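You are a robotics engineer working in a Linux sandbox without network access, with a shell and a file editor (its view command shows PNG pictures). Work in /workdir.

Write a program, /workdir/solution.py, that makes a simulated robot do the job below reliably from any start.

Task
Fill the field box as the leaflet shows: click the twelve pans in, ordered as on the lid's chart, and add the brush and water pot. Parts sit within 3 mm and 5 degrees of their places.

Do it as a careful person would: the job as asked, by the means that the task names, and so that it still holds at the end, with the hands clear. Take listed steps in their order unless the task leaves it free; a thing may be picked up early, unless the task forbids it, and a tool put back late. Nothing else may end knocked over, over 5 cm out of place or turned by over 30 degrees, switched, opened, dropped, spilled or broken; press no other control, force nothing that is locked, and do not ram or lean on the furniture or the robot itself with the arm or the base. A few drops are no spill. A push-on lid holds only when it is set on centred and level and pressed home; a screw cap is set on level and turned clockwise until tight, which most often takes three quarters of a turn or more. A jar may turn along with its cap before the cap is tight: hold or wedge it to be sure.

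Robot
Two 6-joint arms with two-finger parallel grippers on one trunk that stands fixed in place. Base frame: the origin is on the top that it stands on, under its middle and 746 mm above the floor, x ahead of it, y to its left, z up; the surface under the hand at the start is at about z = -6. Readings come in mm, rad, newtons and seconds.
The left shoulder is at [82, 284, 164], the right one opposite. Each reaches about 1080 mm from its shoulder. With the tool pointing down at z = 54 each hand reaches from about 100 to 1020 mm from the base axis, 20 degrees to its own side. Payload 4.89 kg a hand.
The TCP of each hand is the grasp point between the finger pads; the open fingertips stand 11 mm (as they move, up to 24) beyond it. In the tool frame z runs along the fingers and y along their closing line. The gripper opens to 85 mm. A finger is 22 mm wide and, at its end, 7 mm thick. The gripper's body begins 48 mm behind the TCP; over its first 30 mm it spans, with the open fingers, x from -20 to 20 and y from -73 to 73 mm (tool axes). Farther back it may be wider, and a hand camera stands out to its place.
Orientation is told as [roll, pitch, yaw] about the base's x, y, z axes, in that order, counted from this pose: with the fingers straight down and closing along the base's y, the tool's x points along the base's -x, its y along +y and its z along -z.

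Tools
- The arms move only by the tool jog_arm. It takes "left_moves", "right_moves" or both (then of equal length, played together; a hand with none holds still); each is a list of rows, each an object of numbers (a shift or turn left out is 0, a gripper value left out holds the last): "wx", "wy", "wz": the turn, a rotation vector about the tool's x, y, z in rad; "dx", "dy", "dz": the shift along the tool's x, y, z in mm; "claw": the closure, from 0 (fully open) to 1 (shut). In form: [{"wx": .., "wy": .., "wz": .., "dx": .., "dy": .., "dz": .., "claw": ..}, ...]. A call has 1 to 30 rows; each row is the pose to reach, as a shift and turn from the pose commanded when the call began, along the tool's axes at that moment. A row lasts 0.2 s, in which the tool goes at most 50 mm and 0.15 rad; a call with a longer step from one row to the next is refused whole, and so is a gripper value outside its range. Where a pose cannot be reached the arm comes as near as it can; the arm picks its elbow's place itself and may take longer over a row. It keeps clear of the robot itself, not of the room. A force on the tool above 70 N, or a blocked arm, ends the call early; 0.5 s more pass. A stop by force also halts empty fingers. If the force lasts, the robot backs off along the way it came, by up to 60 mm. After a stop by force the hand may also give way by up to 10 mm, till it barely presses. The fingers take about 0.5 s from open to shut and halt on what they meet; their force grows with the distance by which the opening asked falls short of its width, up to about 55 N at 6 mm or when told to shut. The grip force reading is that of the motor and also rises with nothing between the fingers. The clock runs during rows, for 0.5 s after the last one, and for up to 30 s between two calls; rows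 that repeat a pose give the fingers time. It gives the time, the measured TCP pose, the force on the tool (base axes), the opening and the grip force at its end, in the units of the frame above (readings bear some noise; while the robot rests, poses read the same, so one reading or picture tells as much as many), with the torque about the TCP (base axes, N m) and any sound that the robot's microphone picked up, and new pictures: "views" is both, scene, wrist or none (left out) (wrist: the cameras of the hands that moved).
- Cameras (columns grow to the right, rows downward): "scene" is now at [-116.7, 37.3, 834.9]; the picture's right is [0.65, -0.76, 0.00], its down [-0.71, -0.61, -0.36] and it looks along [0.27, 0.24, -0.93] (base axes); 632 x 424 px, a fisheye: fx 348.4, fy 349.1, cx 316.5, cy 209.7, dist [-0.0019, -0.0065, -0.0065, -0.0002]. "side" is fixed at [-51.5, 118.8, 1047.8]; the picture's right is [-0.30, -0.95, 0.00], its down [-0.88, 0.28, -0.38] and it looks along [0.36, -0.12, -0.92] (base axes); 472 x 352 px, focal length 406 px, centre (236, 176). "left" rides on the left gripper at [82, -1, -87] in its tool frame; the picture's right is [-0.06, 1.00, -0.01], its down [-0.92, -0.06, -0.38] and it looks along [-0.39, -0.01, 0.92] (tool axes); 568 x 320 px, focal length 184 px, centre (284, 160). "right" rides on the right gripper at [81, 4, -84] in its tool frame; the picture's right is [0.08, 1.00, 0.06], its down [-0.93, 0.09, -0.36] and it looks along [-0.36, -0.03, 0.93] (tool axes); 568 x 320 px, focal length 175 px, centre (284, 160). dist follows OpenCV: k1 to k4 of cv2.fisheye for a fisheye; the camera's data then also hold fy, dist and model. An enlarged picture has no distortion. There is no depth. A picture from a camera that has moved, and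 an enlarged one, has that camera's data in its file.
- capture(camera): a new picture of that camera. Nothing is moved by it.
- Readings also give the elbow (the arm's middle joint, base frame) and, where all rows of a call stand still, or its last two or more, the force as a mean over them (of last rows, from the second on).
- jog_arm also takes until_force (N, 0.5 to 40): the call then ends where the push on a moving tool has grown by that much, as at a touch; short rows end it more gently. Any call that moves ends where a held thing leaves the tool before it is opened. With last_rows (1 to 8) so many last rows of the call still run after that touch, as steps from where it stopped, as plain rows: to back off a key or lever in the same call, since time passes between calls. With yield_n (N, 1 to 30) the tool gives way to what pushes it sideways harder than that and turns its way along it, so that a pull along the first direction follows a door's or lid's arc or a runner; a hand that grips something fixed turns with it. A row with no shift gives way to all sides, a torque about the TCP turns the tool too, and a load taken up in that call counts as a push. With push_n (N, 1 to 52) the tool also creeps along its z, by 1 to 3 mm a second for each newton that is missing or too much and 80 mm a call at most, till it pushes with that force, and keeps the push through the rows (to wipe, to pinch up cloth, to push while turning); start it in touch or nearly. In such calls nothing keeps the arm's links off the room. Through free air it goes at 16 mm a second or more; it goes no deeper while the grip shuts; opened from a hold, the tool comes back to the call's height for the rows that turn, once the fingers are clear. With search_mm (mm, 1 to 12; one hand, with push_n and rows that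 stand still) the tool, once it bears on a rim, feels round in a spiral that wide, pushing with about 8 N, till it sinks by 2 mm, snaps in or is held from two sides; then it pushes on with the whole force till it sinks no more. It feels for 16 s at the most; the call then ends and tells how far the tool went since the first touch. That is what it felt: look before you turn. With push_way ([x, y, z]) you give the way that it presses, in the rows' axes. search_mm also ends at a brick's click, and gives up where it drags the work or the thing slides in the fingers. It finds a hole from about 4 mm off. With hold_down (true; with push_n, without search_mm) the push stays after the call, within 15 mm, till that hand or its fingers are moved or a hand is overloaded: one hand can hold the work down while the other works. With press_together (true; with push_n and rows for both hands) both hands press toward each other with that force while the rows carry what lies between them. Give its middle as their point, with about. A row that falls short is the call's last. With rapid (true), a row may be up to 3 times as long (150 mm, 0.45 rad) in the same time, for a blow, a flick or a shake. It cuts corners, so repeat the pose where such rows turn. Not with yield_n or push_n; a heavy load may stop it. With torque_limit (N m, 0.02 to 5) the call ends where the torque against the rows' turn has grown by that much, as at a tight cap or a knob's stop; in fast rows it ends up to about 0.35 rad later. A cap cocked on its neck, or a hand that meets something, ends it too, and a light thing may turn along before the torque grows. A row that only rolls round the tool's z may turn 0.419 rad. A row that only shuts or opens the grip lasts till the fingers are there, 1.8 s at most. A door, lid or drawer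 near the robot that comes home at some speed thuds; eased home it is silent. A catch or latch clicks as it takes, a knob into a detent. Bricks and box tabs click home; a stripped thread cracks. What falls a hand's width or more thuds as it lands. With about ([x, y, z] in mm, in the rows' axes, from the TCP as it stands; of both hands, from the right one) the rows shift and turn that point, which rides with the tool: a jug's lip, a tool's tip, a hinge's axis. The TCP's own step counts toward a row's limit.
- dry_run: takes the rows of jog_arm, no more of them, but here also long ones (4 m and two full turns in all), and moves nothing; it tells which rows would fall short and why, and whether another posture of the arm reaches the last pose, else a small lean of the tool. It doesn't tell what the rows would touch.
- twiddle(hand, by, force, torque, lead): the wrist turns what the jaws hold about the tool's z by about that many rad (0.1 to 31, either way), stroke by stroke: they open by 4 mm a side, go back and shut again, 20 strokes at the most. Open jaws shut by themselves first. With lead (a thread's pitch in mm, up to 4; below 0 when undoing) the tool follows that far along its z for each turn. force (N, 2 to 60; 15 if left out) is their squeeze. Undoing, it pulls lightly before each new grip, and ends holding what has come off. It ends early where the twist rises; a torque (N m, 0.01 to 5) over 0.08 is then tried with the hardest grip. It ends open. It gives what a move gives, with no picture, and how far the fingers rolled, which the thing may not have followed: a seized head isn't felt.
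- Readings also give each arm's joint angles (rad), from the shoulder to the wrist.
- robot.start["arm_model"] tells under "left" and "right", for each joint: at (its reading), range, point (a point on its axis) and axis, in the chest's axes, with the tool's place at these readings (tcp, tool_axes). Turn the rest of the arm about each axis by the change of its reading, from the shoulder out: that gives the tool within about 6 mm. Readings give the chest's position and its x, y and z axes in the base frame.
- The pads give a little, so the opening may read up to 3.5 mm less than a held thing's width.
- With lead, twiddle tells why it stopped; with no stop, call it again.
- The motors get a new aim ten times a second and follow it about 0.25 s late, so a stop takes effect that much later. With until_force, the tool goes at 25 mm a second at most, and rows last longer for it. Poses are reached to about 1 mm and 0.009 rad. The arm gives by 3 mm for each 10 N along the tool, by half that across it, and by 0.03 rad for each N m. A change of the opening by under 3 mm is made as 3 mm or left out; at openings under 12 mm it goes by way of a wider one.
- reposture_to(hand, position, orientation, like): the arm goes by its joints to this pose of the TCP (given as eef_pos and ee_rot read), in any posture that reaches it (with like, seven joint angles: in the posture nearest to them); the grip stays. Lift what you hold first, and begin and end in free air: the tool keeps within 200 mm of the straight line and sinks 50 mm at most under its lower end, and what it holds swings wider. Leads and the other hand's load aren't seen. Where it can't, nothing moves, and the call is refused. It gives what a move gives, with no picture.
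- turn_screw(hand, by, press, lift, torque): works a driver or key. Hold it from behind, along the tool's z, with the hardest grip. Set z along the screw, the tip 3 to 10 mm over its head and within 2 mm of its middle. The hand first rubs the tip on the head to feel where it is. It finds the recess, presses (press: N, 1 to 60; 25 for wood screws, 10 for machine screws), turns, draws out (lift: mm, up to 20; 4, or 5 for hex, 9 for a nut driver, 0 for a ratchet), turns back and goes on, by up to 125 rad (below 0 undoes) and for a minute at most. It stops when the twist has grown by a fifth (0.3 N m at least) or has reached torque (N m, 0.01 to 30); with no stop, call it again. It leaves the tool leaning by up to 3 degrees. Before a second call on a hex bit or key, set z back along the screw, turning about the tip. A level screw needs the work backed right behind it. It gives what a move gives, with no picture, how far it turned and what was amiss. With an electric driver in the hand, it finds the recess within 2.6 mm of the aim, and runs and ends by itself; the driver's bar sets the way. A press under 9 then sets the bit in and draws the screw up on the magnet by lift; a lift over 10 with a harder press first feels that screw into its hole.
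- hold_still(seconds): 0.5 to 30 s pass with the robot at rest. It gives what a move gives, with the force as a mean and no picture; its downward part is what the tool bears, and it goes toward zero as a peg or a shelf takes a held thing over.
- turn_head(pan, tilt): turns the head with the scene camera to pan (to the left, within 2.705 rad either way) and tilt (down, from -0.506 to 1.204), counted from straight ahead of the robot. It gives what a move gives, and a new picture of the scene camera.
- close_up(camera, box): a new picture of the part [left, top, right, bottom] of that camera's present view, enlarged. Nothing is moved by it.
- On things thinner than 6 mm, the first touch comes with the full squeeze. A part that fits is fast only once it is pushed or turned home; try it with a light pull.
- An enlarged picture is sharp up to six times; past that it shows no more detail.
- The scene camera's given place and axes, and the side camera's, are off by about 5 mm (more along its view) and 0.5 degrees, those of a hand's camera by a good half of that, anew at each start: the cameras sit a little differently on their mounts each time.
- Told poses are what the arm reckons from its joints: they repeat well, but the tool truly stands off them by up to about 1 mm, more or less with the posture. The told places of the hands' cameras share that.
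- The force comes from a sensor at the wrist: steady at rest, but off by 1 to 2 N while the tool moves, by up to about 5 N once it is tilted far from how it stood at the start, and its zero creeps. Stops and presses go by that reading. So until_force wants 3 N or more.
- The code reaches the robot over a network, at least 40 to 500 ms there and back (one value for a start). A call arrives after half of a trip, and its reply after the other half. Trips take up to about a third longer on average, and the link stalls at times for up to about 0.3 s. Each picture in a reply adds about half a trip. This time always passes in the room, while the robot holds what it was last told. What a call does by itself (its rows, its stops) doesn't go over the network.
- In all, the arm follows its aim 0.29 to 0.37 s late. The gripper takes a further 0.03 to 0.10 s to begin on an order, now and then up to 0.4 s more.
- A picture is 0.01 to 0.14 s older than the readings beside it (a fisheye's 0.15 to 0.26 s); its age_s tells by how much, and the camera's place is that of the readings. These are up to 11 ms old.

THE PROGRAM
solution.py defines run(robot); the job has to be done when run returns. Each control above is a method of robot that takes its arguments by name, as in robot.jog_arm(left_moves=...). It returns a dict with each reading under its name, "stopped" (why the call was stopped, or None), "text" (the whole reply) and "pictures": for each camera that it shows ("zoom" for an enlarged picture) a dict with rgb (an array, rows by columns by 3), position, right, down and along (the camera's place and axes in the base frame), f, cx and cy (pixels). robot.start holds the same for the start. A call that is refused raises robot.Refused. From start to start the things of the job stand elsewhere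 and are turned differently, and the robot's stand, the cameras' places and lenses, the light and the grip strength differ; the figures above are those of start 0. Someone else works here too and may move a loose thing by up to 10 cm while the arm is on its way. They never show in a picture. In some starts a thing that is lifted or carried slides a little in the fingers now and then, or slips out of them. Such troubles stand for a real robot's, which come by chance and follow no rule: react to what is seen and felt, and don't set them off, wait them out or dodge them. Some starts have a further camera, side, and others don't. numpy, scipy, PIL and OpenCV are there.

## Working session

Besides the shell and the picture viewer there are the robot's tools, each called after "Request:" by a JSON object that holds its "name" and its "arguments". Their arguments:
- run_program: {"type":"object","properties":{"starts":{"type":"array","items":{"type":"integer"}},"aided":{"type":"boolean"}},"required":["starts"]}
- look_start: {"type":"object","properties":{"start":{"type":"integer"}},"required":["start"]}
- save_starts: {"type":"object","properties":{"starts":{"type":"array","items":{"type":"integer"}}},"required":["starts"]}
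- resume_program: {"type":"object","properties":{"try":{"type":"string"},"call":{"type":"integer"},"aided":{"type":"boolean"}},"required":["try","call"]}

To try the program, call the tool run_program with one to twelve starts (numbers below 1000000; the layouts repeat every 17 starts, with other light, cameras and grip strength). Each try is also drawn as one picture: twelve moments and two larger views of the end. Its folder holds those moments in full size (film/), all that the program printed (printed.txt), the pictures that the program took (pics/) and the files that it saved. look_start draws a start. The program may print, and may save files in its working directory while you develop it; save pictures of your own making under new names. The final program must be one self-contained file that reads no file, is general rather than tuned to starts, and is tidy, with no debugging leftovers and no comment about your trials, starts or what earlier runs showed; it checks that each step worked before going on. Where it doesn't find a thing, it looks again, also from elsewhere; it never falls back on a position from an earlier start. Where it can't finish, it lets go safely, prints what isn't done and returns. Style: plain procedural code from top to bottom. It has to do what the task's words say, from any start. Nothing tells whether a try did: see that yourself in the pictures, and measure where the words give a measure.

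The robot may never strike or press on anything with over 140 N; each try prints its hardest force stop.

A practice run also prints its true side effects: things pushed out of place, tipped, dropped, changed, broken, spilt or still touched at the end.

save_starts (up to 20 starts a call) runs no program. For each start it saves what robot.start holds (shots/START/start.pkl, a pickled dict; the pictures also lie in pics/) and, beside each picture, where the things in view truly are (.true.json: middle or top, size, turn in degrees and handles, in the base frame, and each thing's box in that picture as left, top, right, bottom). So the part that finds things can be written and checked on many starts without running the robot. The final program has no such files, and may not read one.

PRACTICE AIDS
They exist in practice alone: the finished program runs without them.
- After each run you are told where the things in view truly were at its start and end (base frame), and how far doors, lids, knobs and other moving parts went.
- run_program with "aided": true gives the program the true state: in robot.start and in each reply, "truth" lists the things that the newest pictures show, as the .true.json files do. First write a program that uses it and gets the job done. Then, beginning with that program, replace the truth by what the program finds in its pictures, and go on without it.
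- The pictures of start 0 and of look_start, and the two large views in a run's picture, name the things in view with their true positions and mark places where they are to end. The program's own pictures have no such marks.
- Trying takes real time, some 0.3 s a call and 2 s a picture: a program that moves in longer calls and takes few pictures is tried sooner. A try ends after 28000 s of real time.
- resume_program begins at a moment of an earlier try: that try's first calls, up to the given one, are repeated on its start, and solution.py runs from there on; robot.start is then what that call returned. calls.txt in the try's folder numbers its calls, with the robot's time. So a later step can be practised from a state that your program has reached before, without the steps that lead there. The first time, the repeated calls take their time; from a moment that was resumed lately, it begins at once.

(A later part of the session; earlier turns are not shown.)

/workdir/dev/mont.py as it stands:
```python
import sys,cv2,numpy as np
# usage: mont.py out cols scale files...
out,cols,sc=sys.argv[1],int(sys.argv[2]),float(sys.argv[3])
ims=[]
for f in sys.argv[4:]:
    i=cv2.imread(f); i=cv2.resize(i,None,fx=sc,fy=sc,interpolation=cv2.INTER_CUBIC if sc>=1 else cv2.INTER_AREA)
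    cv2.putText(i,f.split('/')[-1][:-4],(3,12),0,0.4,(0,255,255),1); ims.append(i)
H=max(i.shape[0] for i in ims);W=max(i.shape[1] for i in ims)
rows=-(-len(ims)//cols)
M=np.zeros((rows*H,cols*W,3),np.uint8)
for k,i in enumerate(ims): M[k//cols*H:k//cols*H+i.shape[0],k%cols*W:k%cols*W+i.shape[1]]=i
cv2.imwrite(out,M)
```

View /workdir/dev/a.png

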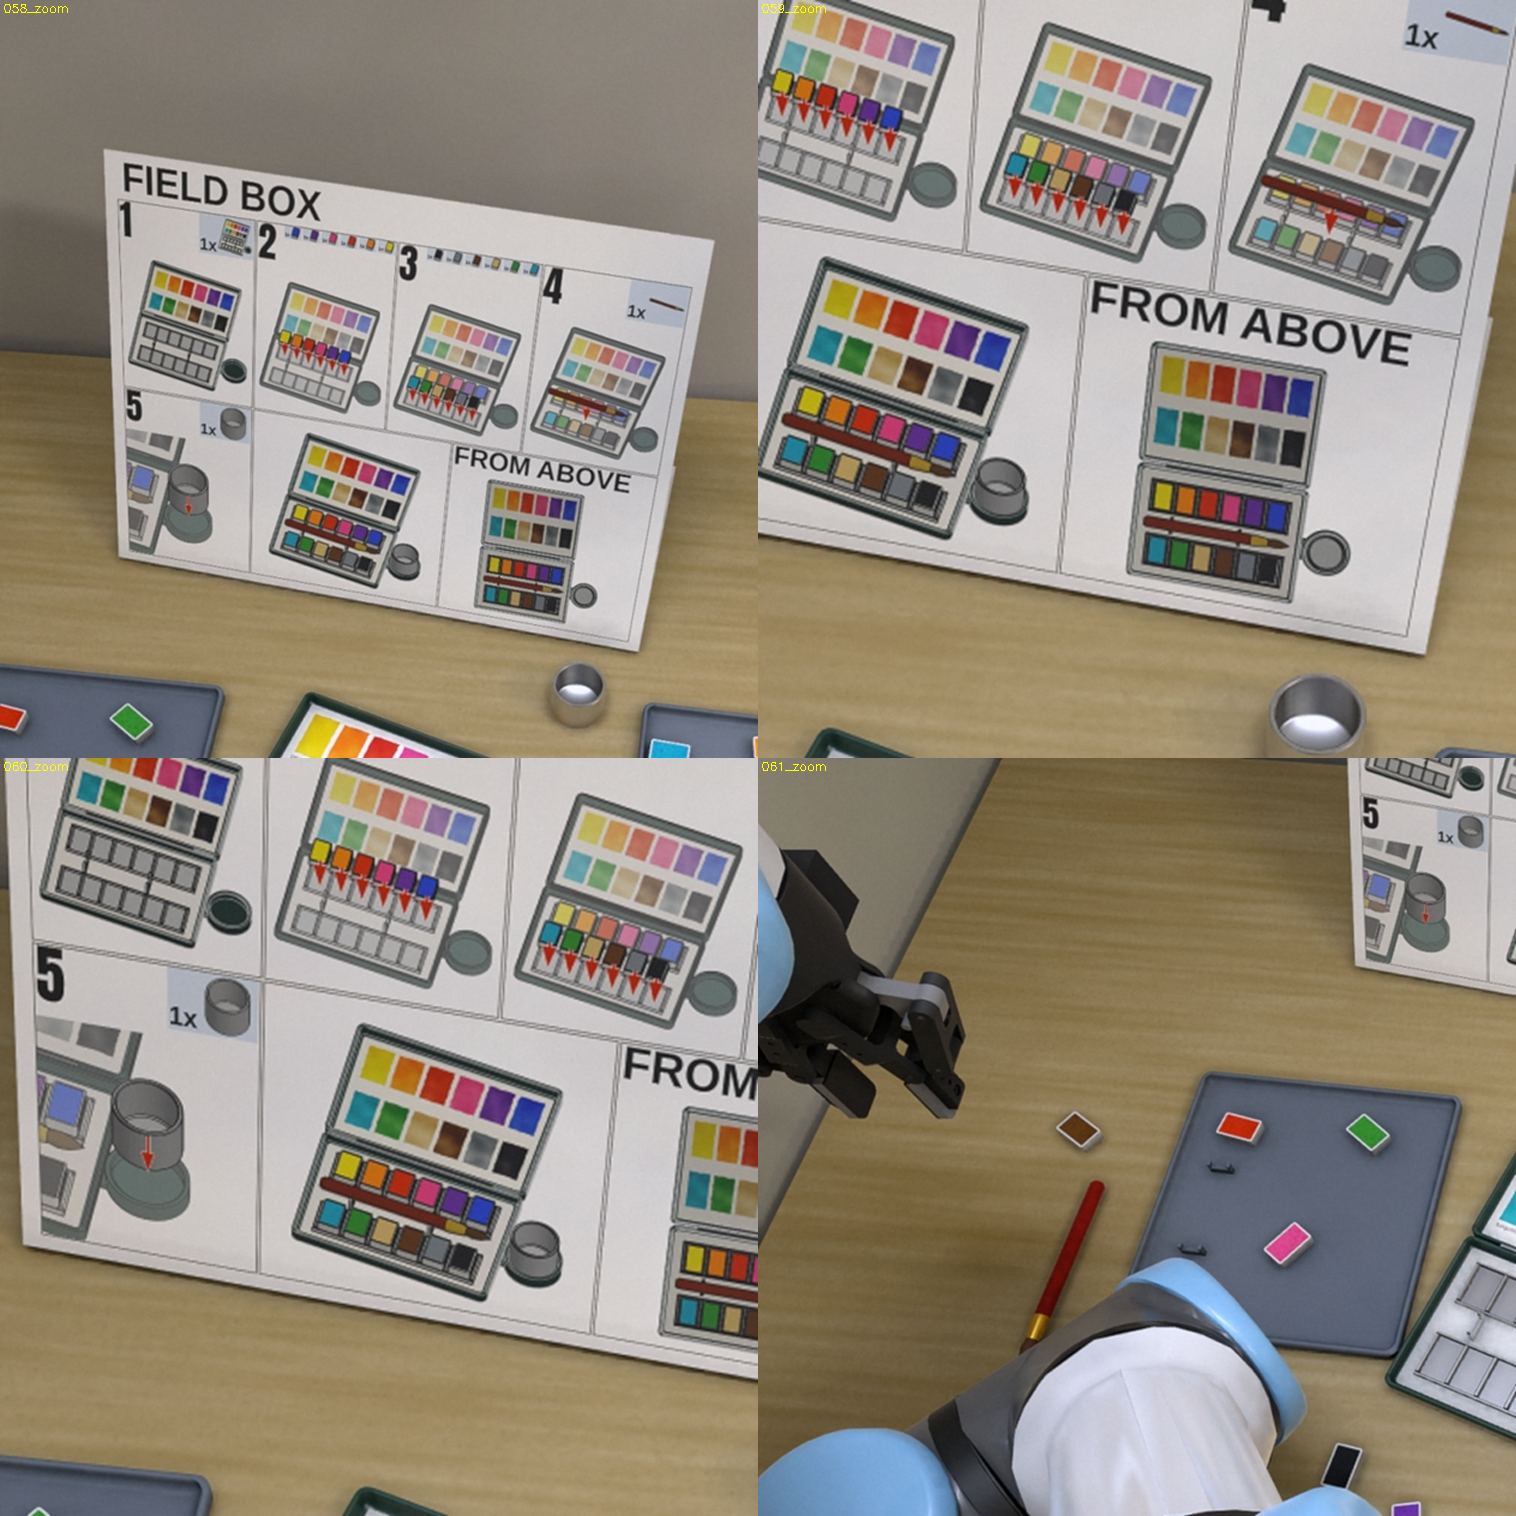

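View /workdir/dev/b.png

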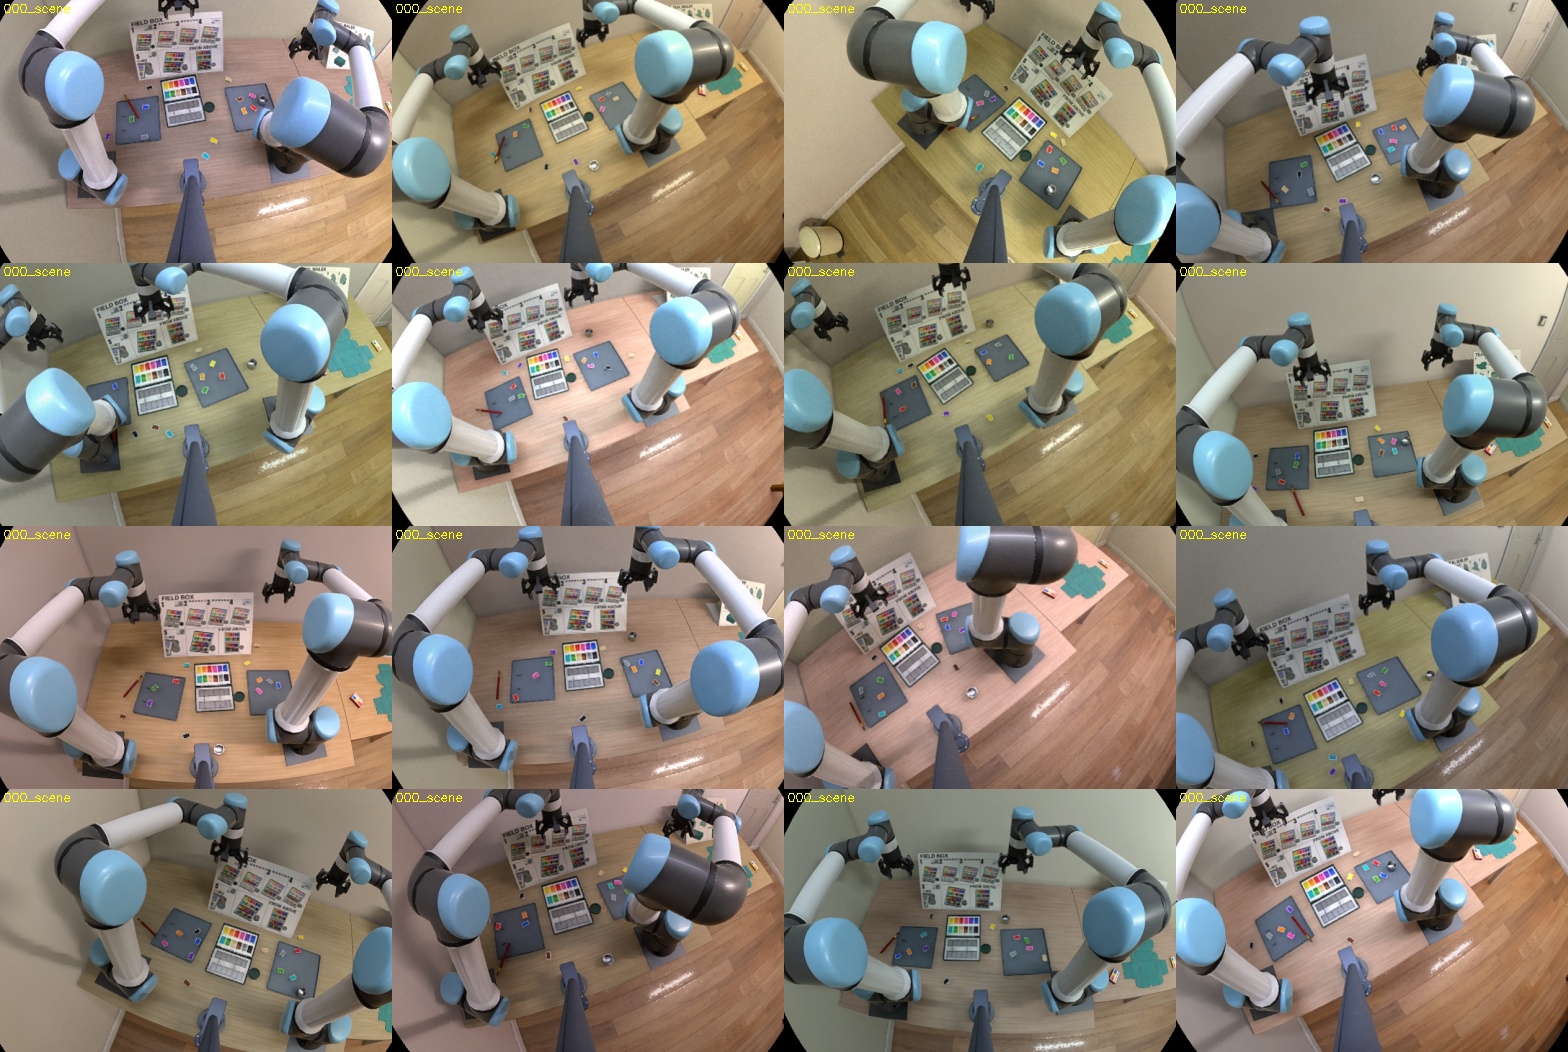

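```bash
cd /workdir; cat > dev/t.py <<'E'
import cv2,numpy as np,json
im=cv2.imread('runs/008_start0/pics/059_zoom.png'); print(im.shape)
src=np.float32([[1162-758,494],[1277-758,515],[1156-758,550],[1268-758,570]])/1.2
k=6
dst=np.float32([[-60,30],[60,30],[-60,-30],[60,-30]]); f=lambda P:np.float32(np.c_[(P[:,0]+100)*k,(70-P[:,1])*k])
H=cv2.getPerspectiveTransform(src,f(dst)); o=cv2.warpPerspective(im,H,(250*k,140*k),flags=cv2.INTER_LANCZOS4)
for x in range(-100,150,10):
    cv2.line(o,((x+100)*k,70*k-60),((x+100)*k,70*k-45),(0,255,255)); cv2.putText(o,str(x),((x+100)*k-10,70*k-64),0,0.4,(0,255,255))
cv2.imwrite('dev/a.png',o)
E
python dev/t.py
```

```text
(632, 632, 3)
```

View /workdir/dev/a.png

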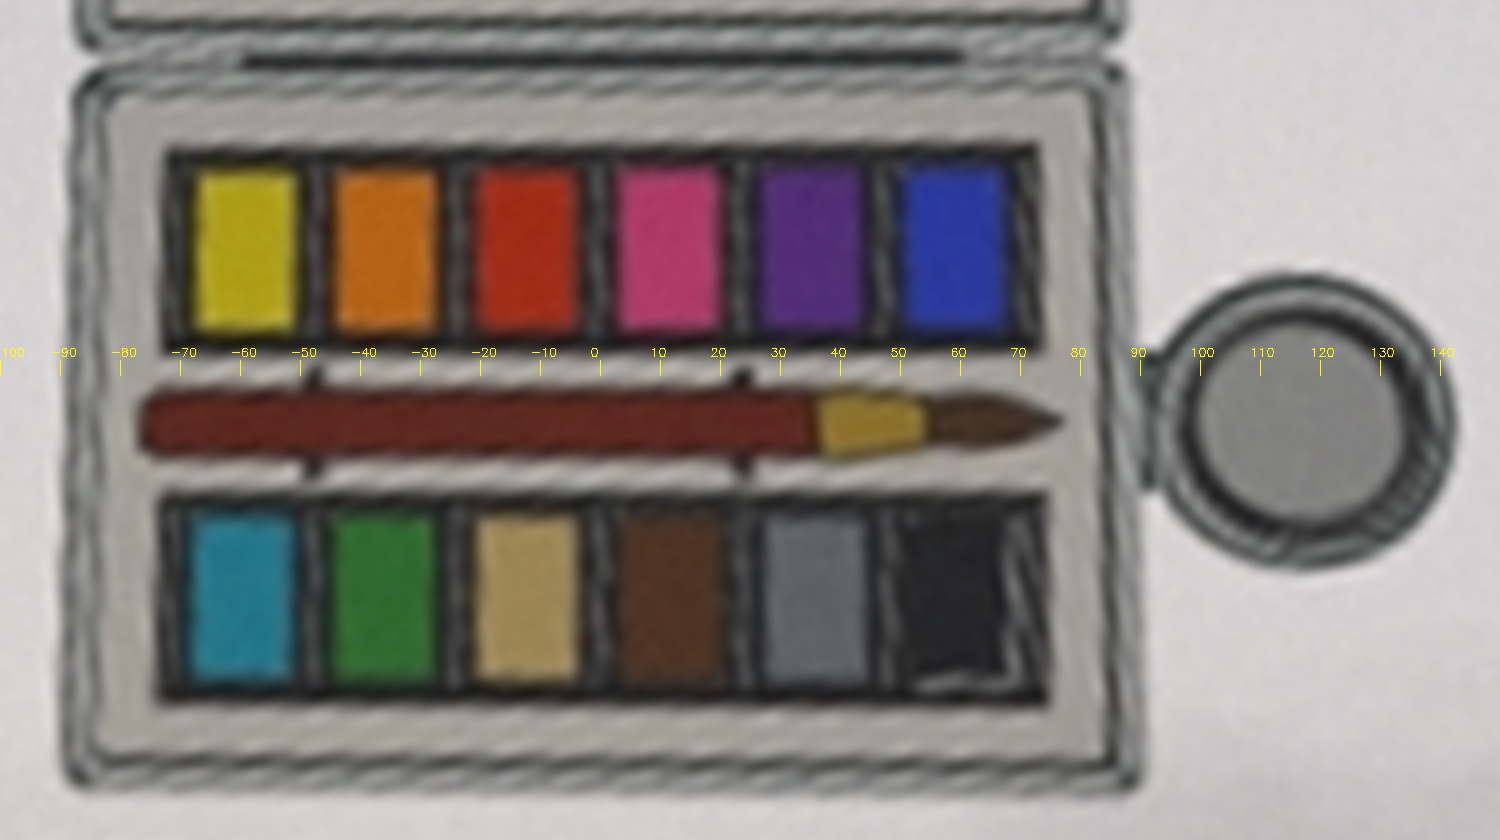

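```bash
cd /workdir; mkdir -p dev/src; python - <<'E'
import pickle
d=pickle.load(open('shots/0/start.pkl','rb')); print(d.keys()); m=d['arm_model']['left']; print(m if len(str(m))<1500 else str(m)[:1500])
for s in range(0,26,2):
    p=pickle.load(open(f'shots/{s}/start.pkl','rb'))['pictures']; print(s,list(p),[(q['rgb'].shape[:2],q['f'],q['cx'],q['cy'],q.get('model'),q.get('dist')) for k,q in p.items() if k!='side'])
E
cat runs/008_start0/pics/052_zoom.json
```

```text
dict_keys(['stopped', 'text', 'time', 'left_eef_pos', 'left_ee_rot', 'left_wrist_force', 'left_ft_torque', 'left_width', 'left_grasp_force', 'left_joint angles', 'left_elbow', 'right_eef_pos', 'right_ee_rot', 'right_wrist_force', 'right_ft_torque', 'right_width', 'right_grasp_force', 'right_joint angles', 'right_elbow', 'chest position', 'chest axes', 'head pan, tilt', 'pictures', 'arm_model'])
{'at': [-0.16301, -0.16633, 0.0, 1.86087, 1.69524, 1.57027, -0.16336], 'range': [[-2.96706, 2.96706], [-1.65806, 1.95477], [0.0, 0.0], [0.03491, 2.86234], [-1.15192, 4.76475], [-2.96706, 2.96706], [-3.05433, 3.05433]], 'point': [[60.0, 420.0, 0.0], [82.4, 283.8, 0.0], [82.4, 283.8, 0.0], [-8.3, 401.7, 419.2], [375.6, 464.8, 370.8], [396.2, 339.5, 370.8], [494.9, 355.7, 270.9]], 'axis': [[0.0, 0.0, -1.0], [-0.1623, 0.9867, 0.0], [0.0, 0.0, 0.0], [-0.1623, 0.9867, 0.0], [0.1623, -0.9867, 0.0], [0.9867, 0.1623, 0.0006], [-0.0007, 0.0004, 1.0]], 'slides': [False, False, False, False, False, False, False], 'tcp': [495.0, 355.6, 128.8], 'tool_axes': [[-1.0, 0.0003, -0.0007], [0.0003, 1.0, -0.0004], [0.0007, -0.0004, -1.0]]}
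0 ['scene', 'right', 'left', 'side'] [((424, 632), 348.4, 316.5, 209.7, 'fisheye', array([-0.0019, -0.0065, -0.0065, -0.0002])), ((320, 568), 174.9, 284.0, 160.0, None, None), ((320, 568), 184.3, 284.0, 160.0, None, None)]
2 ['scene', 'right', 'left', 'side'] [((424, 632), 321.8, 327.1, 224.7, 'fisheye', array([-0.0111,  0.0031, -0.0081, -0.0013])), ((320, 568), 196.6, 284.0, 160.0, None, None), ((320, 568), 196.8, 284.0, 160.0, None, None)]
4 ['scene', 'right', 'left', 'side'] [((424, 632), 323.3, 303.5, 207.7, 'fisheye', array([ 0.0272, -0.0125, -0.0024, -0.0004])), ((320, 568), 197.0, 284.0, 160.0, None, None), ((320, 568), 175.7, 284.0, 160.0, None, None)]
6 ['scene', 'right', 'left', 'side'] [((424, 632), 309.7, 316.7, 209.4, 'fisheye', array([ 0.0306, -0.0018, -0.0069, -0.0006])), ((320, 568), 193.9, 284.0, 160.0, None, None), ((320, 568), 220.1, 284.0, 160.0, None, None)]
8 ['scene', 'right', 'left', 'side'] [((424, 632), 329.3, 322.9, 214.7, 'fisheye', array([ 0.0101, -0.0115, -0.0047, -0.0001])), ((320, 568), 205.6, 284.0, 160.0, None, None), ((320, 568), 213.4, 284.0, 160.0, None, None)]
10 ['scene', 'right', 'left', 'side'] [((424, 632), 340.3, 319.7, 217.9, 'fisheye', array([-0.0216, -0.0039, -0.005 , -0.0002])), ((320, 568), 211.8, 284.0, 160.0, None, None), ((320, 568), 209.1, 284.0, 160.0, None, None)]
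12 ['scene', 'right', 'left', 'side'] [((424, 632), 361.1, 320.2, 210.0, 'fisheye', array([-0.0181, -0.0158, -0.0043, -0.0007])), ((320, 568), 203.4, 284.0, 160.0, None, None), ((320, 568), 192.0, 284.0, 160.0, None, None)]
14 ['scene', 'right', 'left', 'side'] [((424, 632), 336.7, 316.8, 199.3, 'fisheye', array([-0.0108, -0.0036, -0.0058, -0.0007])), ((320, 568), 212.4, 284.0, 160.0, None, None), ((320, 568), 190.3, 284.0, 160.0, None, None)]
16 ['scene', 'right', 'left', 'side'] [((424, 632), 337.9, 316.2, 201.6, 'fisheye', array([-0.0132, -0.0171, -0.0049,  0.0005])), ((320, 568), 213.0, 284.0, 160.0, None, None), ((320, 568), 192.5, 284.0, 160.0, None, None)]
18 ['scene', 'right', 'left', 'side'] [((424, 632), 352.8, 323.7, 207.9, 'fisheye', array([ 0.0061, -0.0097, -0.0049, -0.002 ])), ((320, 568), 212.5, 284.0, 160.0, None, None), ((320, 568), 218.9, 284.0, 160.0, None, None)]
20 ['scene', 'right', 'left', 'side'] [((424, 632), 339.7, 310.1, 204.9, 'fisheye', array([-0.0056, -0.0248, -0.0021, -0.0003])), ((320, 568), 184.5, 284.0, 160.0, None, None), ((320, 568), 209.7, 284.0, 160.0, None, None)]
22 ['scene', 'right', 'left', 'side'] [((424, 632), 338.7, 306.5, 216.0, 'fisheye', array([-0.0271, -0.0054, -0.0012, -0.001 ])), ((320, 568), 214.3, 284.0, 160.0, None, None), ((320, 568), 202.5, 284.0, 160.0, None, None)]
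24 ['scene', 'right', 'left', 'side'] [((424, 632), 360.5, 297.0, 212.5, 'fisheye', array([-0.0245, -0.0067, -0.0031, -0.0003])), ((320, 568), 196.0, 284.0, 160.0, None, None), ((320, 568), 183.8, 284.0, 160.0, None, None)]
{"position": [242.1, 476.1, 207.1], "right": [0.1955, 0.9805, 0.0154], "down": [0.9034, -0.1862, 0.3864], "along": [0.3817, -0.0617, -0.9223], "f": 383.0, "cx": 284.0, "cy": 199.5, "age_s": 0.051}
```

```bash
cd /workdir; cat > dev/src/a_base.py <<'E'
from types import SimpleNamespace

import cv2
import numpy as np
from scipy.optimize import least_squares, linear_sum_assignment
from scipy.spatial.transform import Rotation

SIDE = {'left': 1, 'right': -1}
TOOL_DOWN = np.diag([-1.0, 1.0, -1.0])


def turn_z(angle):
    return Rotation.from_euler('z', angle).as_matrix()


def wrap(angle, period=2 * np.pi):
    return (angle + period / 2) % period - period / 2


def tool_axes(pose):
    return Rotation.from_euler('xyz', pose[3:]).as_matrix() @ TOOL_DOWN


def fingertip(opening):
    """How far the fingertips stand beyond the TCP."""
    return np.sqrt(57.15 ** 2 - (opening / 2 - 5.3) ** 2) - 32.5


def measured(job, hand):
    pose = np.r_[job.reading[hand + '_eef_pos'], job.reading[hand + '_ee_rot']]
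    if hand in job.aim:
        pose[5] = job.aim[hand][5] + wrap(pose[5] - job.aim[hand][5])
    return pose


def split_way(start, goals, shift, turn):
    poses = []
    for goal in goals:
        change = goal - start
        count = int(max(np.linalg.norm(change[:3]) / shift, np.linalg.norm(change[3:]) / turn)) + 1
        poses += [start + change * (i + 1) / count for i in range(count)]
        start = goal
    return poses


def as_rows(start, poses, opening=None):
    axes = tool_axes(start)
    rows = []
    for pose in poses:
        values = np.r_[axes.T @ (pose[:3] - start[:3]), Rotation.from_matrix(axes.T @ tool_axes(pose)).as_rotvec()]
        rows.append(dict(zip(('dx', 'dy', 'dz', 'wx', 'wy', 'wz'), values.tolist())))
        if opening is not None:
            rows[-1]['claw'] = float(np.clip(1 - opening / 85, 0, 1))
    return rows


def move(job, hand, goals, opening=None, step=40, settle=3, **limits):
    """Moves the hand through the goals; tells whether it got to the last one."""
    poses = split_way(job.aim[hand], goals, step, 0.135) + [goals[-1]] * settle
    for first in range(0, len(poses), 22):
        batch = poses[first:first + 22]
        job.reading = job.robot.jog_arm(**{hand + '_moves': as_rows(job.aim[hand], batch, opening)}, **limits)
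        pose = measured(job, hand)
        job.aim[hand] = batch[-1].copy()
        miss = abs(pose - batch[-1])
        if job.reading['stopped'] or miss[:3].max() > 15 or miss[3:].max() > 0.06:
            job.aim[hand] = np.where(miss > [1.5, 1.5, 0, 0.02, 0.02, 0.02], pose, batch[-1])
            return False
    return True


def in_reach(job, hand, goals):
    rows = as_rows(job.aim[hand], split_way(job.aim[hand], goals, 400, 1.2))
    return 'fall short' not in job.robot.dry_run(**{hand + '_moves': rows})['text']


def as_view(picture):
    return SimpleNamespace(
        rgb=picture['rgb'].astype(np.float32), origin=np.array(picture['position'], float), f=picture['f'],
        axes=np.array([picture['right'], picture['down'], picture['along']], float).T,
        centre=np.array([picture['cx'], picture['cy']]), fisheye=picture.get('model') == 'fisheye')


def project(view, points):
    local = (np.asarray(points, float) - view.origin) @ view.axes
    flat = local[..., :2] / np.maximum(local[..., 2:], 1.0)
    if view.fisheye:
        radius = np.linalg.norm(flat, axis=-1, keepdims=True) + 1e-9
        flat = flat * np.arctan(radius) / radius
    return view.centre + view.f * flat


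def rays(view, pixels):
    return np.concatenate([(pixels - view.centre) / view.f, np.ones(pixels.shape[:-1] + (1,))], -1) @ view.axes.T


def on_level(view, pixels, height):
    ray = rays(view, pixels)
    return view.origin + ray * (height - view.origin[2]) / ray[..., 2:]


def corrected(view, fix):
    return SimpleNamespace(**dict(vars(view), origin=view.origin + view.axes @ fix[:3],
                                  axes=view.axes @ Rotation.from_rotvec(fix[3:]).as_matrix()))


def sample(image, pixels):
    pixels = np.clip(pixels - 0.5, -9, 9999).astype(np.float32)
    return cv2.remap(image, pixels[..., 0], pixels[..., 1], cv2.INTER_LINEAR, borderValue=(np.nan,) * 3)


def square(centre, half):
    return centre + half * np.array([[1, 1, 0], [1, -1, 0], [-1, 1, 0], [-1, -1, 0]])


def circle(radius, count=64):
    angles = np.arange(count) * 2 * np.pi / count
    return radius * np.c_[np.cos(angles), np.sin(angles), np.zeros(count)]


def lens(job, camera):
    """The camera as it stands now, without a new picture."""
    view = job.lens[camera]
    if camera not in SIDE:
        return view
    pose = measured(job, camera)
    axes = tool_axes(pose)
    return SimpleNamespace(**dict(vars(view), origin=pose[:3] + axes @ view.origin, axes=axes @ view.axes))


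def look(job, camera, points):
    """An enlarged picture that takes in the points."""
    whole = lens(job, camera)
    pixels = project(whole, points)
    size = np.array(whole.rgb.shape[1::-1])
    low = np.clip(pixels.min(0), 0, size - 30)
    high = np.clip(pixels.max(0), low + 30, size)
    view = as_view(job.robot.close_up(camera=camera, box=[int(v) for v in (*low, *high)])['pictures']['zoom'])
    return corrected(view, job.fix.get(camera, np.zeros(6)))


def begin(robot):
    job = SimpleNamespace(robot=robot, reading=robot.start, aim={}, lens={}, fix={}, base={})
    for hand in SIDE:
        job.aim[hand] = measured(job, hand)
        job.base[hand] = np.array(robot.start['arm_model'][hand]['point'][0][:2])
        view = as_view(robot.start['pictures'].get(hand) or robot.capture(camera=hand)['pictures'][hand])
        axes = tool_axes(job.aim[hand])
        view.origin, view.axes = axes.T @ (view.origin - job.aim[hand][:3]), axes.T @ view.axes
        job.lens[hand] = view
    return job


def unwound(job, hand, pose):
    """The same pose, its yaw counted so that the last joint stays within its range."""
    x, y = pose[:2] - job.base[hand]
    shoulder = np.arctan2(-SIDE[hand] * y, x) - np.arcsin(min(134 / np.hypot(x, y), 0.7))
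    return np.r_[pose[:5], wrap(pose[5] + SIDE[hand] * shoulder) - SIDE[hand] * shoulder]
E
cat > dev/e2.py <<'E'
import pickle
def run(robot):
    job=begin(robot); D={'pics':{},'log':[]}; T={}
    class Spy:
        def __getattr__(s,n):
            def f(**k):
                r=getattr(robot,n)(**k)
                for t in r.get('truth',[]): T[t['name']]=t
                return r
            return f
    job.robot=Spy()
    for t in robot.start['truth']: T[t['name']]=t
    def shot(name,cam,pts):
        v=look(job,cam,pts); v.rgb=v.rgb.astype(np.uint8); v.truth=dict(T); v.pose=measured(job,cam) if cam in SIDE else None; v.cam=cam; D['pics'][name]=v
    def mv(h,*goals,**k):
        goals=[unwound(job,h,np.array(g,float)) for g in goals]
        if not in_reach(job,h,goals): print('no reach',h,np.round(goals[-1],1)); return False
        ok=move(job,h,goals,**k); D['log'].append((h,goals[-1],measured(job,h),job.reading[h+'_joint angles']))
        if not ok: print('FAILED',h,goals[-1],job.reading['stopped'])
        return ok
    for h in sorted(SIDE,key=lambda h:-SIDE[h]*job.aim[h][1],reverse=True):
        mv(h,np.r_[job.aim[h][:2],350,0,0,0],[480,SIDE[h]*250,350,0,0,0],opening=0)
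    job.lens['scene']=as_view(robot.turn_head(pan=0,tilt=1.15)['pictures']['scene'])
    for x in(150,470):
        for y in(-450,-150,150,450): shot(f's{x}_{y}','scene',square(np.array([x,y,0]),180))
    for h in SIDE:
        s=SIDE[h]
        mv(h,[330,s*330,350,0,0,s*1.57])
        for x,y in((200,400),(450,400)): shot(f'h{x}_{s*y}',h,square(np.array([x,s*y,0]),140))
        mv(h,[340,s*430,330,0,0,0])
    for h in SIDE:
        s=SIDE[h]
        t=T['field box']; yaw=np.radians(t['yaw']); b=np.array(t['centre'])+turn_z(yaw)@[-25,0,-5]
        mv(h,[300,s*200,300,0,0,0],[b[0]+50,b[1],220,0,0,0]); shot(h+'box0',h,square(b+[40,0,0],200))
        t=T['field box']; yaw=np.radians(t['yaw']); b=np.array(t['centre'])+turn_z(yaw)@[-25,0,-5]
        for k,(dy,z) in enumerate(((0,75),(1.57,200),(3.14,75))):
            p=b+turn_z(yaw+dy)@[45,0,z]
            mv(h,[*p,0,0,yaw+dy]); shot(h+f'box{k+1}',h,b+circle(105))
            if k==1 and s==1: shot('chart',h,b+turn_z(yaw)@[0,125,0]+circle(80)); shot('ring',h,b+turn_z(yaw)@[116,0,0]+circle(40))
        mv(h,[300,s*150,100,0,0,0],opening=45)
        for name in(('travel brush',) if s==1 else ('steel water pot',)):
            if name not in T: continue
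            for k in range(2):
                p=np.array(T[name]['centre'])
                for dx,dy in((0,0),(40,0),(80,-s*30),(120,-s*60)):
                    if mv(h,[p[0]+dx,p[1]+dy,100+30*k+dx,0,0,s*k*1.2]): shot(name.split()[-1]+str(k),h,p+circle(90 if s==1 else 45)); break
        mv(h,[320,s*250,150,0,0,0],[340,s*430,330,0,0,0],opening=0)
    pickle.dump(D,open('D.pkl','wb'))
E
cat dev/src/a_base.py dev/e2.py > solution.py
```

```text
(no output)
```

Request:
{"name": "run_program", "arguments": {"starts": [1], "aided": true}}

```text
start 1: the program ran to its end; ended at 101 s after 71 calls; force stops 0; side effects: none; picture: runs/009_start1/film.png
truly, at the start (base frame, mm): field box middle [317.0, -16.0, 7.0], turned -84.0 degrees; travel brush middle [368.0, 254.0, 13.0], turned 29.0 degrees; steel water pot middle [328.0, -352.0, 20.0], turned 167.0 degrees; primrose paint pan middle [167.0, -103.0, 2.0], turned 154.0 degrees; marigold paint pan middle [289.0, -254.0, 8.0], turned 100.0 degrees; vermilion paint pan middle [301.0, -303.0, 8.0], turned -54.0 degrees; magenta paint pan middle [364.0, -310.0, 8.0], turned 151.0 degrees; violet paint pan middle [230.0, 364.0, 2.0], turned -106.0 degrees; cobalt paint pan middle [353.0, 184.0, 8.0], turned 171.0 degrees; turquoise paint pan middle [104.0, -62.0, 2.0], turned -45.0 degrees; leaf green paint pan middle [297.0, 248.0, 8.0], turned 94.0 degrees; buff paint pan middle [468.0, -214.0, 2.0], turned 146.0 degrees; sepia paint pan middle [350.0, -246.0, 8.0], turned 21.0 degrees; slate paint pan middle [207.0, 188.0, 8.0], turned 5.0 degrees; lamp black paint pan middle [459.0, 168.0, 2.0], turned 22.0 degrees; field box leaflet middle [615.0, 15.0, 129.0], turned -88.0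 degrees
truly, at the end (base frame, mm): field box middle [317.0, -16.0, 7.0], turned -84.0 degrees; travel brush middle [368.0, 254.0, 13.0], turned 29.0 degrees; steel water pot middle [328.0, -352.0, 20.0], turned 167.0 degrees; primrose paint pan middle [167.0, -103.0, 2.0], turned 154.0 degrees; marigold paint pan middle [289.0, -254.0, 8.0], turned 100.0 degrees; vermilion paint pan middle [301.0, -303.0, 8.0], turned -54.0 degrees; magenta paint pan middle [364.0, -310.0, 8.0], turned 151.0 degrees; violet paint pan middle [230.0, 364.0, 2.0], turned -106.0 degrees; cobalt paint pan middle [353.0, 184.0, 8.0], turned 171.0 degrees; turquoise paint pan middle [104.0, -62.0, 2.0], turned -45.0 degrees; leaf green paint pan middle [297.0, 248.0, 8.0], turned 94.0 degrees; buff paint pan middle [468.0, -214.0, 2.0], turned 146.0 degrees; sepia paint pan middle [350.0, -246.0, 8.0], turned 21.0 degrees; slate paint pan middle [207.0, 188.0, 8.0], turned 5.0 degrees; lamp black paint pan middle [459.0, 168.0, 2.0], turned 22.0 degrees; water pot tray middle [316.0, -300.0, 3.0], turned -86.0 degrees
truly, parts that move: field box lid turns from 0 (shut) to 180 (open) degrees: 180 at the start, 180 to 180 on the way, 180 at the end
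```

```bash
cd /workdir; python dev/mont.py dev/a.png 4 0.6 $(ls runs/009_start1/pics/*zoom.png | head -8);python dev/mont.py dev/b.png 4 0.66 $(ls runs/009_start1/pics/*zoom.png | tail -n +9); python - <<'E'
import pickle,numpy as np
np.set_printoptions(suppress=True,linewidth=200,precision=3)
D=pickle.load(open('runs/009_start1/D.pkl','rb'))
for h,g,m,q in D['log']: print(h[0],np.round(g[:3],1),m[:3],np.round((m-g)[:3],2),np.round((m-g)[3:],3))
E
```

```text
l [480. 250. 350.] [480.  249.7 349.7] [ 0.  -0.3 -0.3] [0.    0.002 0.   ]
r [ 480. -250.  350.] [ 479.6 -249.9  349.8] [-0.4  0.1 -0.2] [-0.002 -0.003  0.   ]
l [330. 330. 350.] [329.9 330.2 349.5] [-0.1  0.2 -0.5] [ 0.    -0.003 -0.001]
l [340. 430. 330.] [339.8 430.  330.4] [-0.2  0.   0.4] [ 0.    -0.003  0.003]
r [ 330. -330.  350.] [ 329.7 -329.8  349.7] [-0.3  0.2 -0.3] [0.001 0.002 0.001]
r [ 340. -430.  330.] [ 339.9 -429.9  330.2] [-0.1  0.1  0.2] [ 0.004 -0.002 -0.005]
l [364.4   8.9 220. ] [363.9   9.1 219.9] [-0.49  0.24 -0.1 ] [ 0.    -0.003  0.003]
l [319.1 -35.9  77. ] [318.8 -36.1  76.6] [-0.29 -0.21 -0.4 ] [-0.002 -0.003 -0.002]
l [359.1  13.5 202. ] [358.9  13.5 201.8] [-0.24 -0.03 -0.2 ] [-0.002  0.002 -0.005]
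l [309.8  53.6  77. ] [309.5  53.4  77.2] [-0.25 -0.22  0.2 ] [ 0.003  0.002 -0.004]
l [300. 150. 100.] [299.7 150.  100.2] [-0.3  0.   0.2] [-0.003  0.004 -0.003]
l [368. 254. 100.] [367.7 254.4 100.1] [-0.3  0.4  0.1] [-0.003  0.004 -0.003]
l [368. 254. 130.] [367.7 254.5 130.1] [-0.3  0.5  0.1] [ 0.     0.    -0.001]
l [340. 430. 330.] [339.7 430.2 330. ] [-0.3  0.2  0. ] [ 0.    -0.002 -0.002]
r [364.4   8.9 220. ] [364.4   8.7 219.7] [ 0.01 -0.16 -0.3 ] [ 0.004 -0.002 -0.005]
r [319.1 -35.9  77. ] [319.3 -35.9  76.9] [ 0.21 -0.01 -0.1 ] [-0.004  0.    -0.002]
r [359.1  13.5 202. ] [359.3  14.  202. ] [0.16 0.47 0.  ] [ 0.002 -0.002 -0.004]
r [309.8  53.6  77. ] [310.1  53.4  77.2] [ 0.35 -0.22  0.2 ] [ 0.     0.004 -0.002]
r [ 300. -150.  100.] [ 299.9 -149.7   99.6] [-0.1  0.3 -0.4] [ 0.004 -0.002  0.002]
r [ 328. -352.  100.] [ 327.6 -351.7  100.2] [-0.4  0.3  0.2] [ 0.004 -0.002  0.002]
r [ 328. -352.  130.] [ 327.6 -351.6  130.1] [-0.4  0.4  0.1] [-0.002  0.     0.003]
r [ 340. -430.  330.] [ 339.7 -430.   329.8] [-0.3  0.  -0.2] [ 0.    -0.002  0.002]
```

View /workdir/dev/a.png

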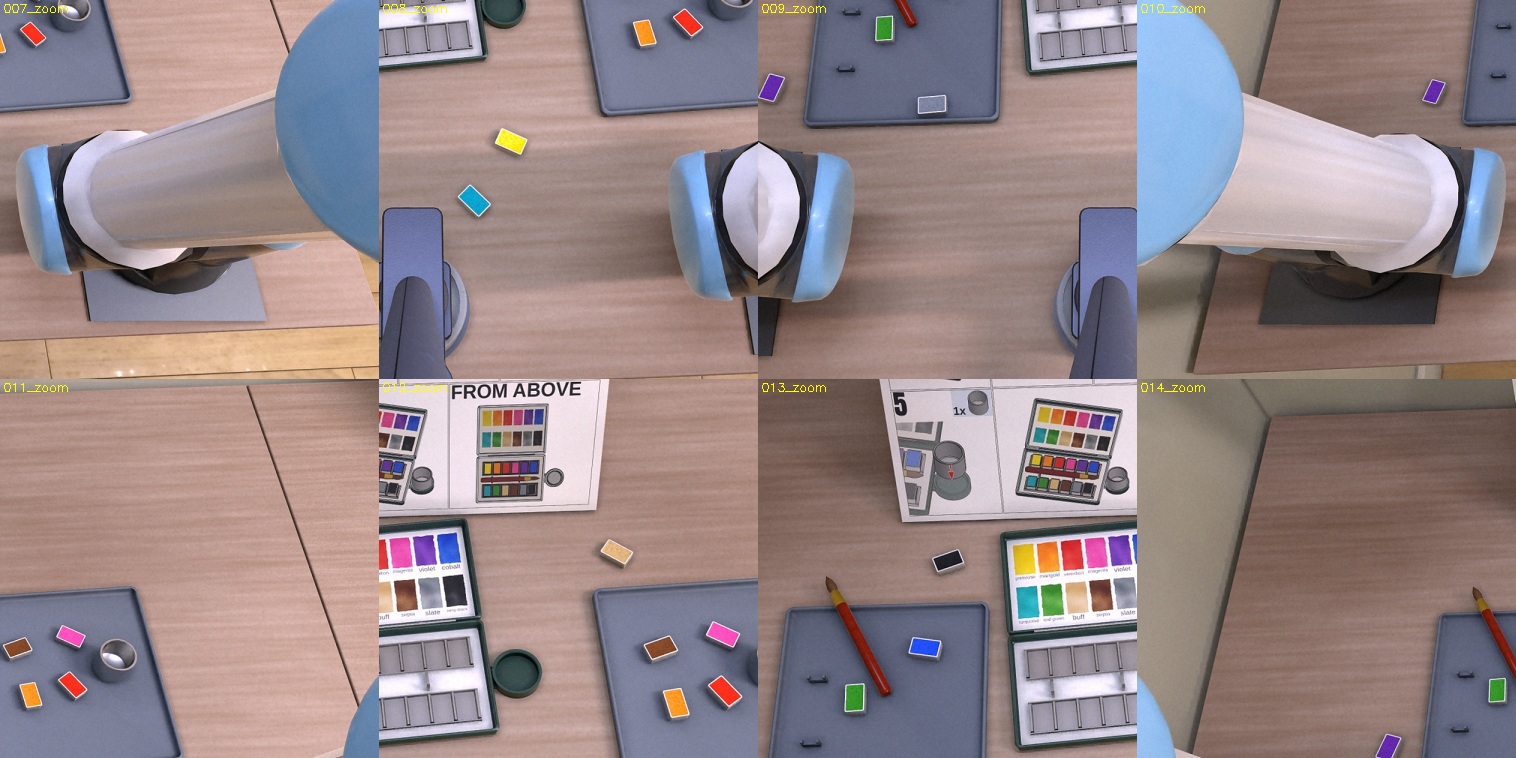

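View /workdir/dev/b.png

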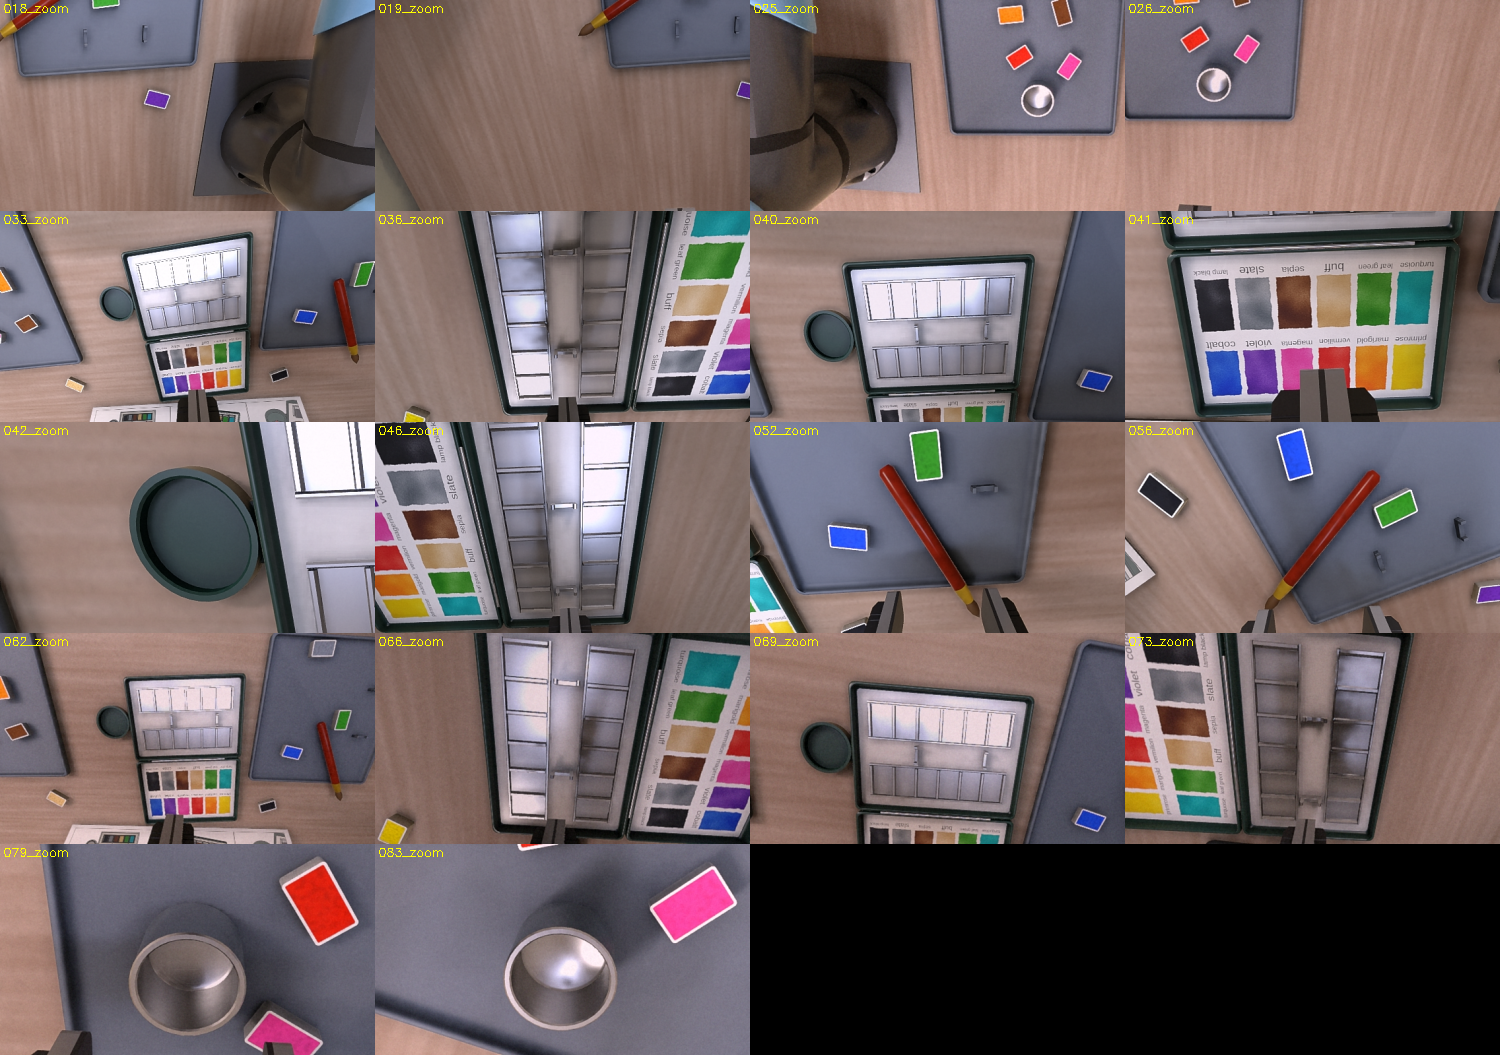

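```bash
cd /workdir; sed -i 's/((0,75),(1.57,200),(3.14,75))/((0,130),(1.57,230),(3.14,130))/; s/@\[45,0,z\]/@[35 if z<200 else 75,0,z]/' dev/e2.py; cat dev/src/a_base.py dev/e2.py > solution.py
```

```text
(no output)
```

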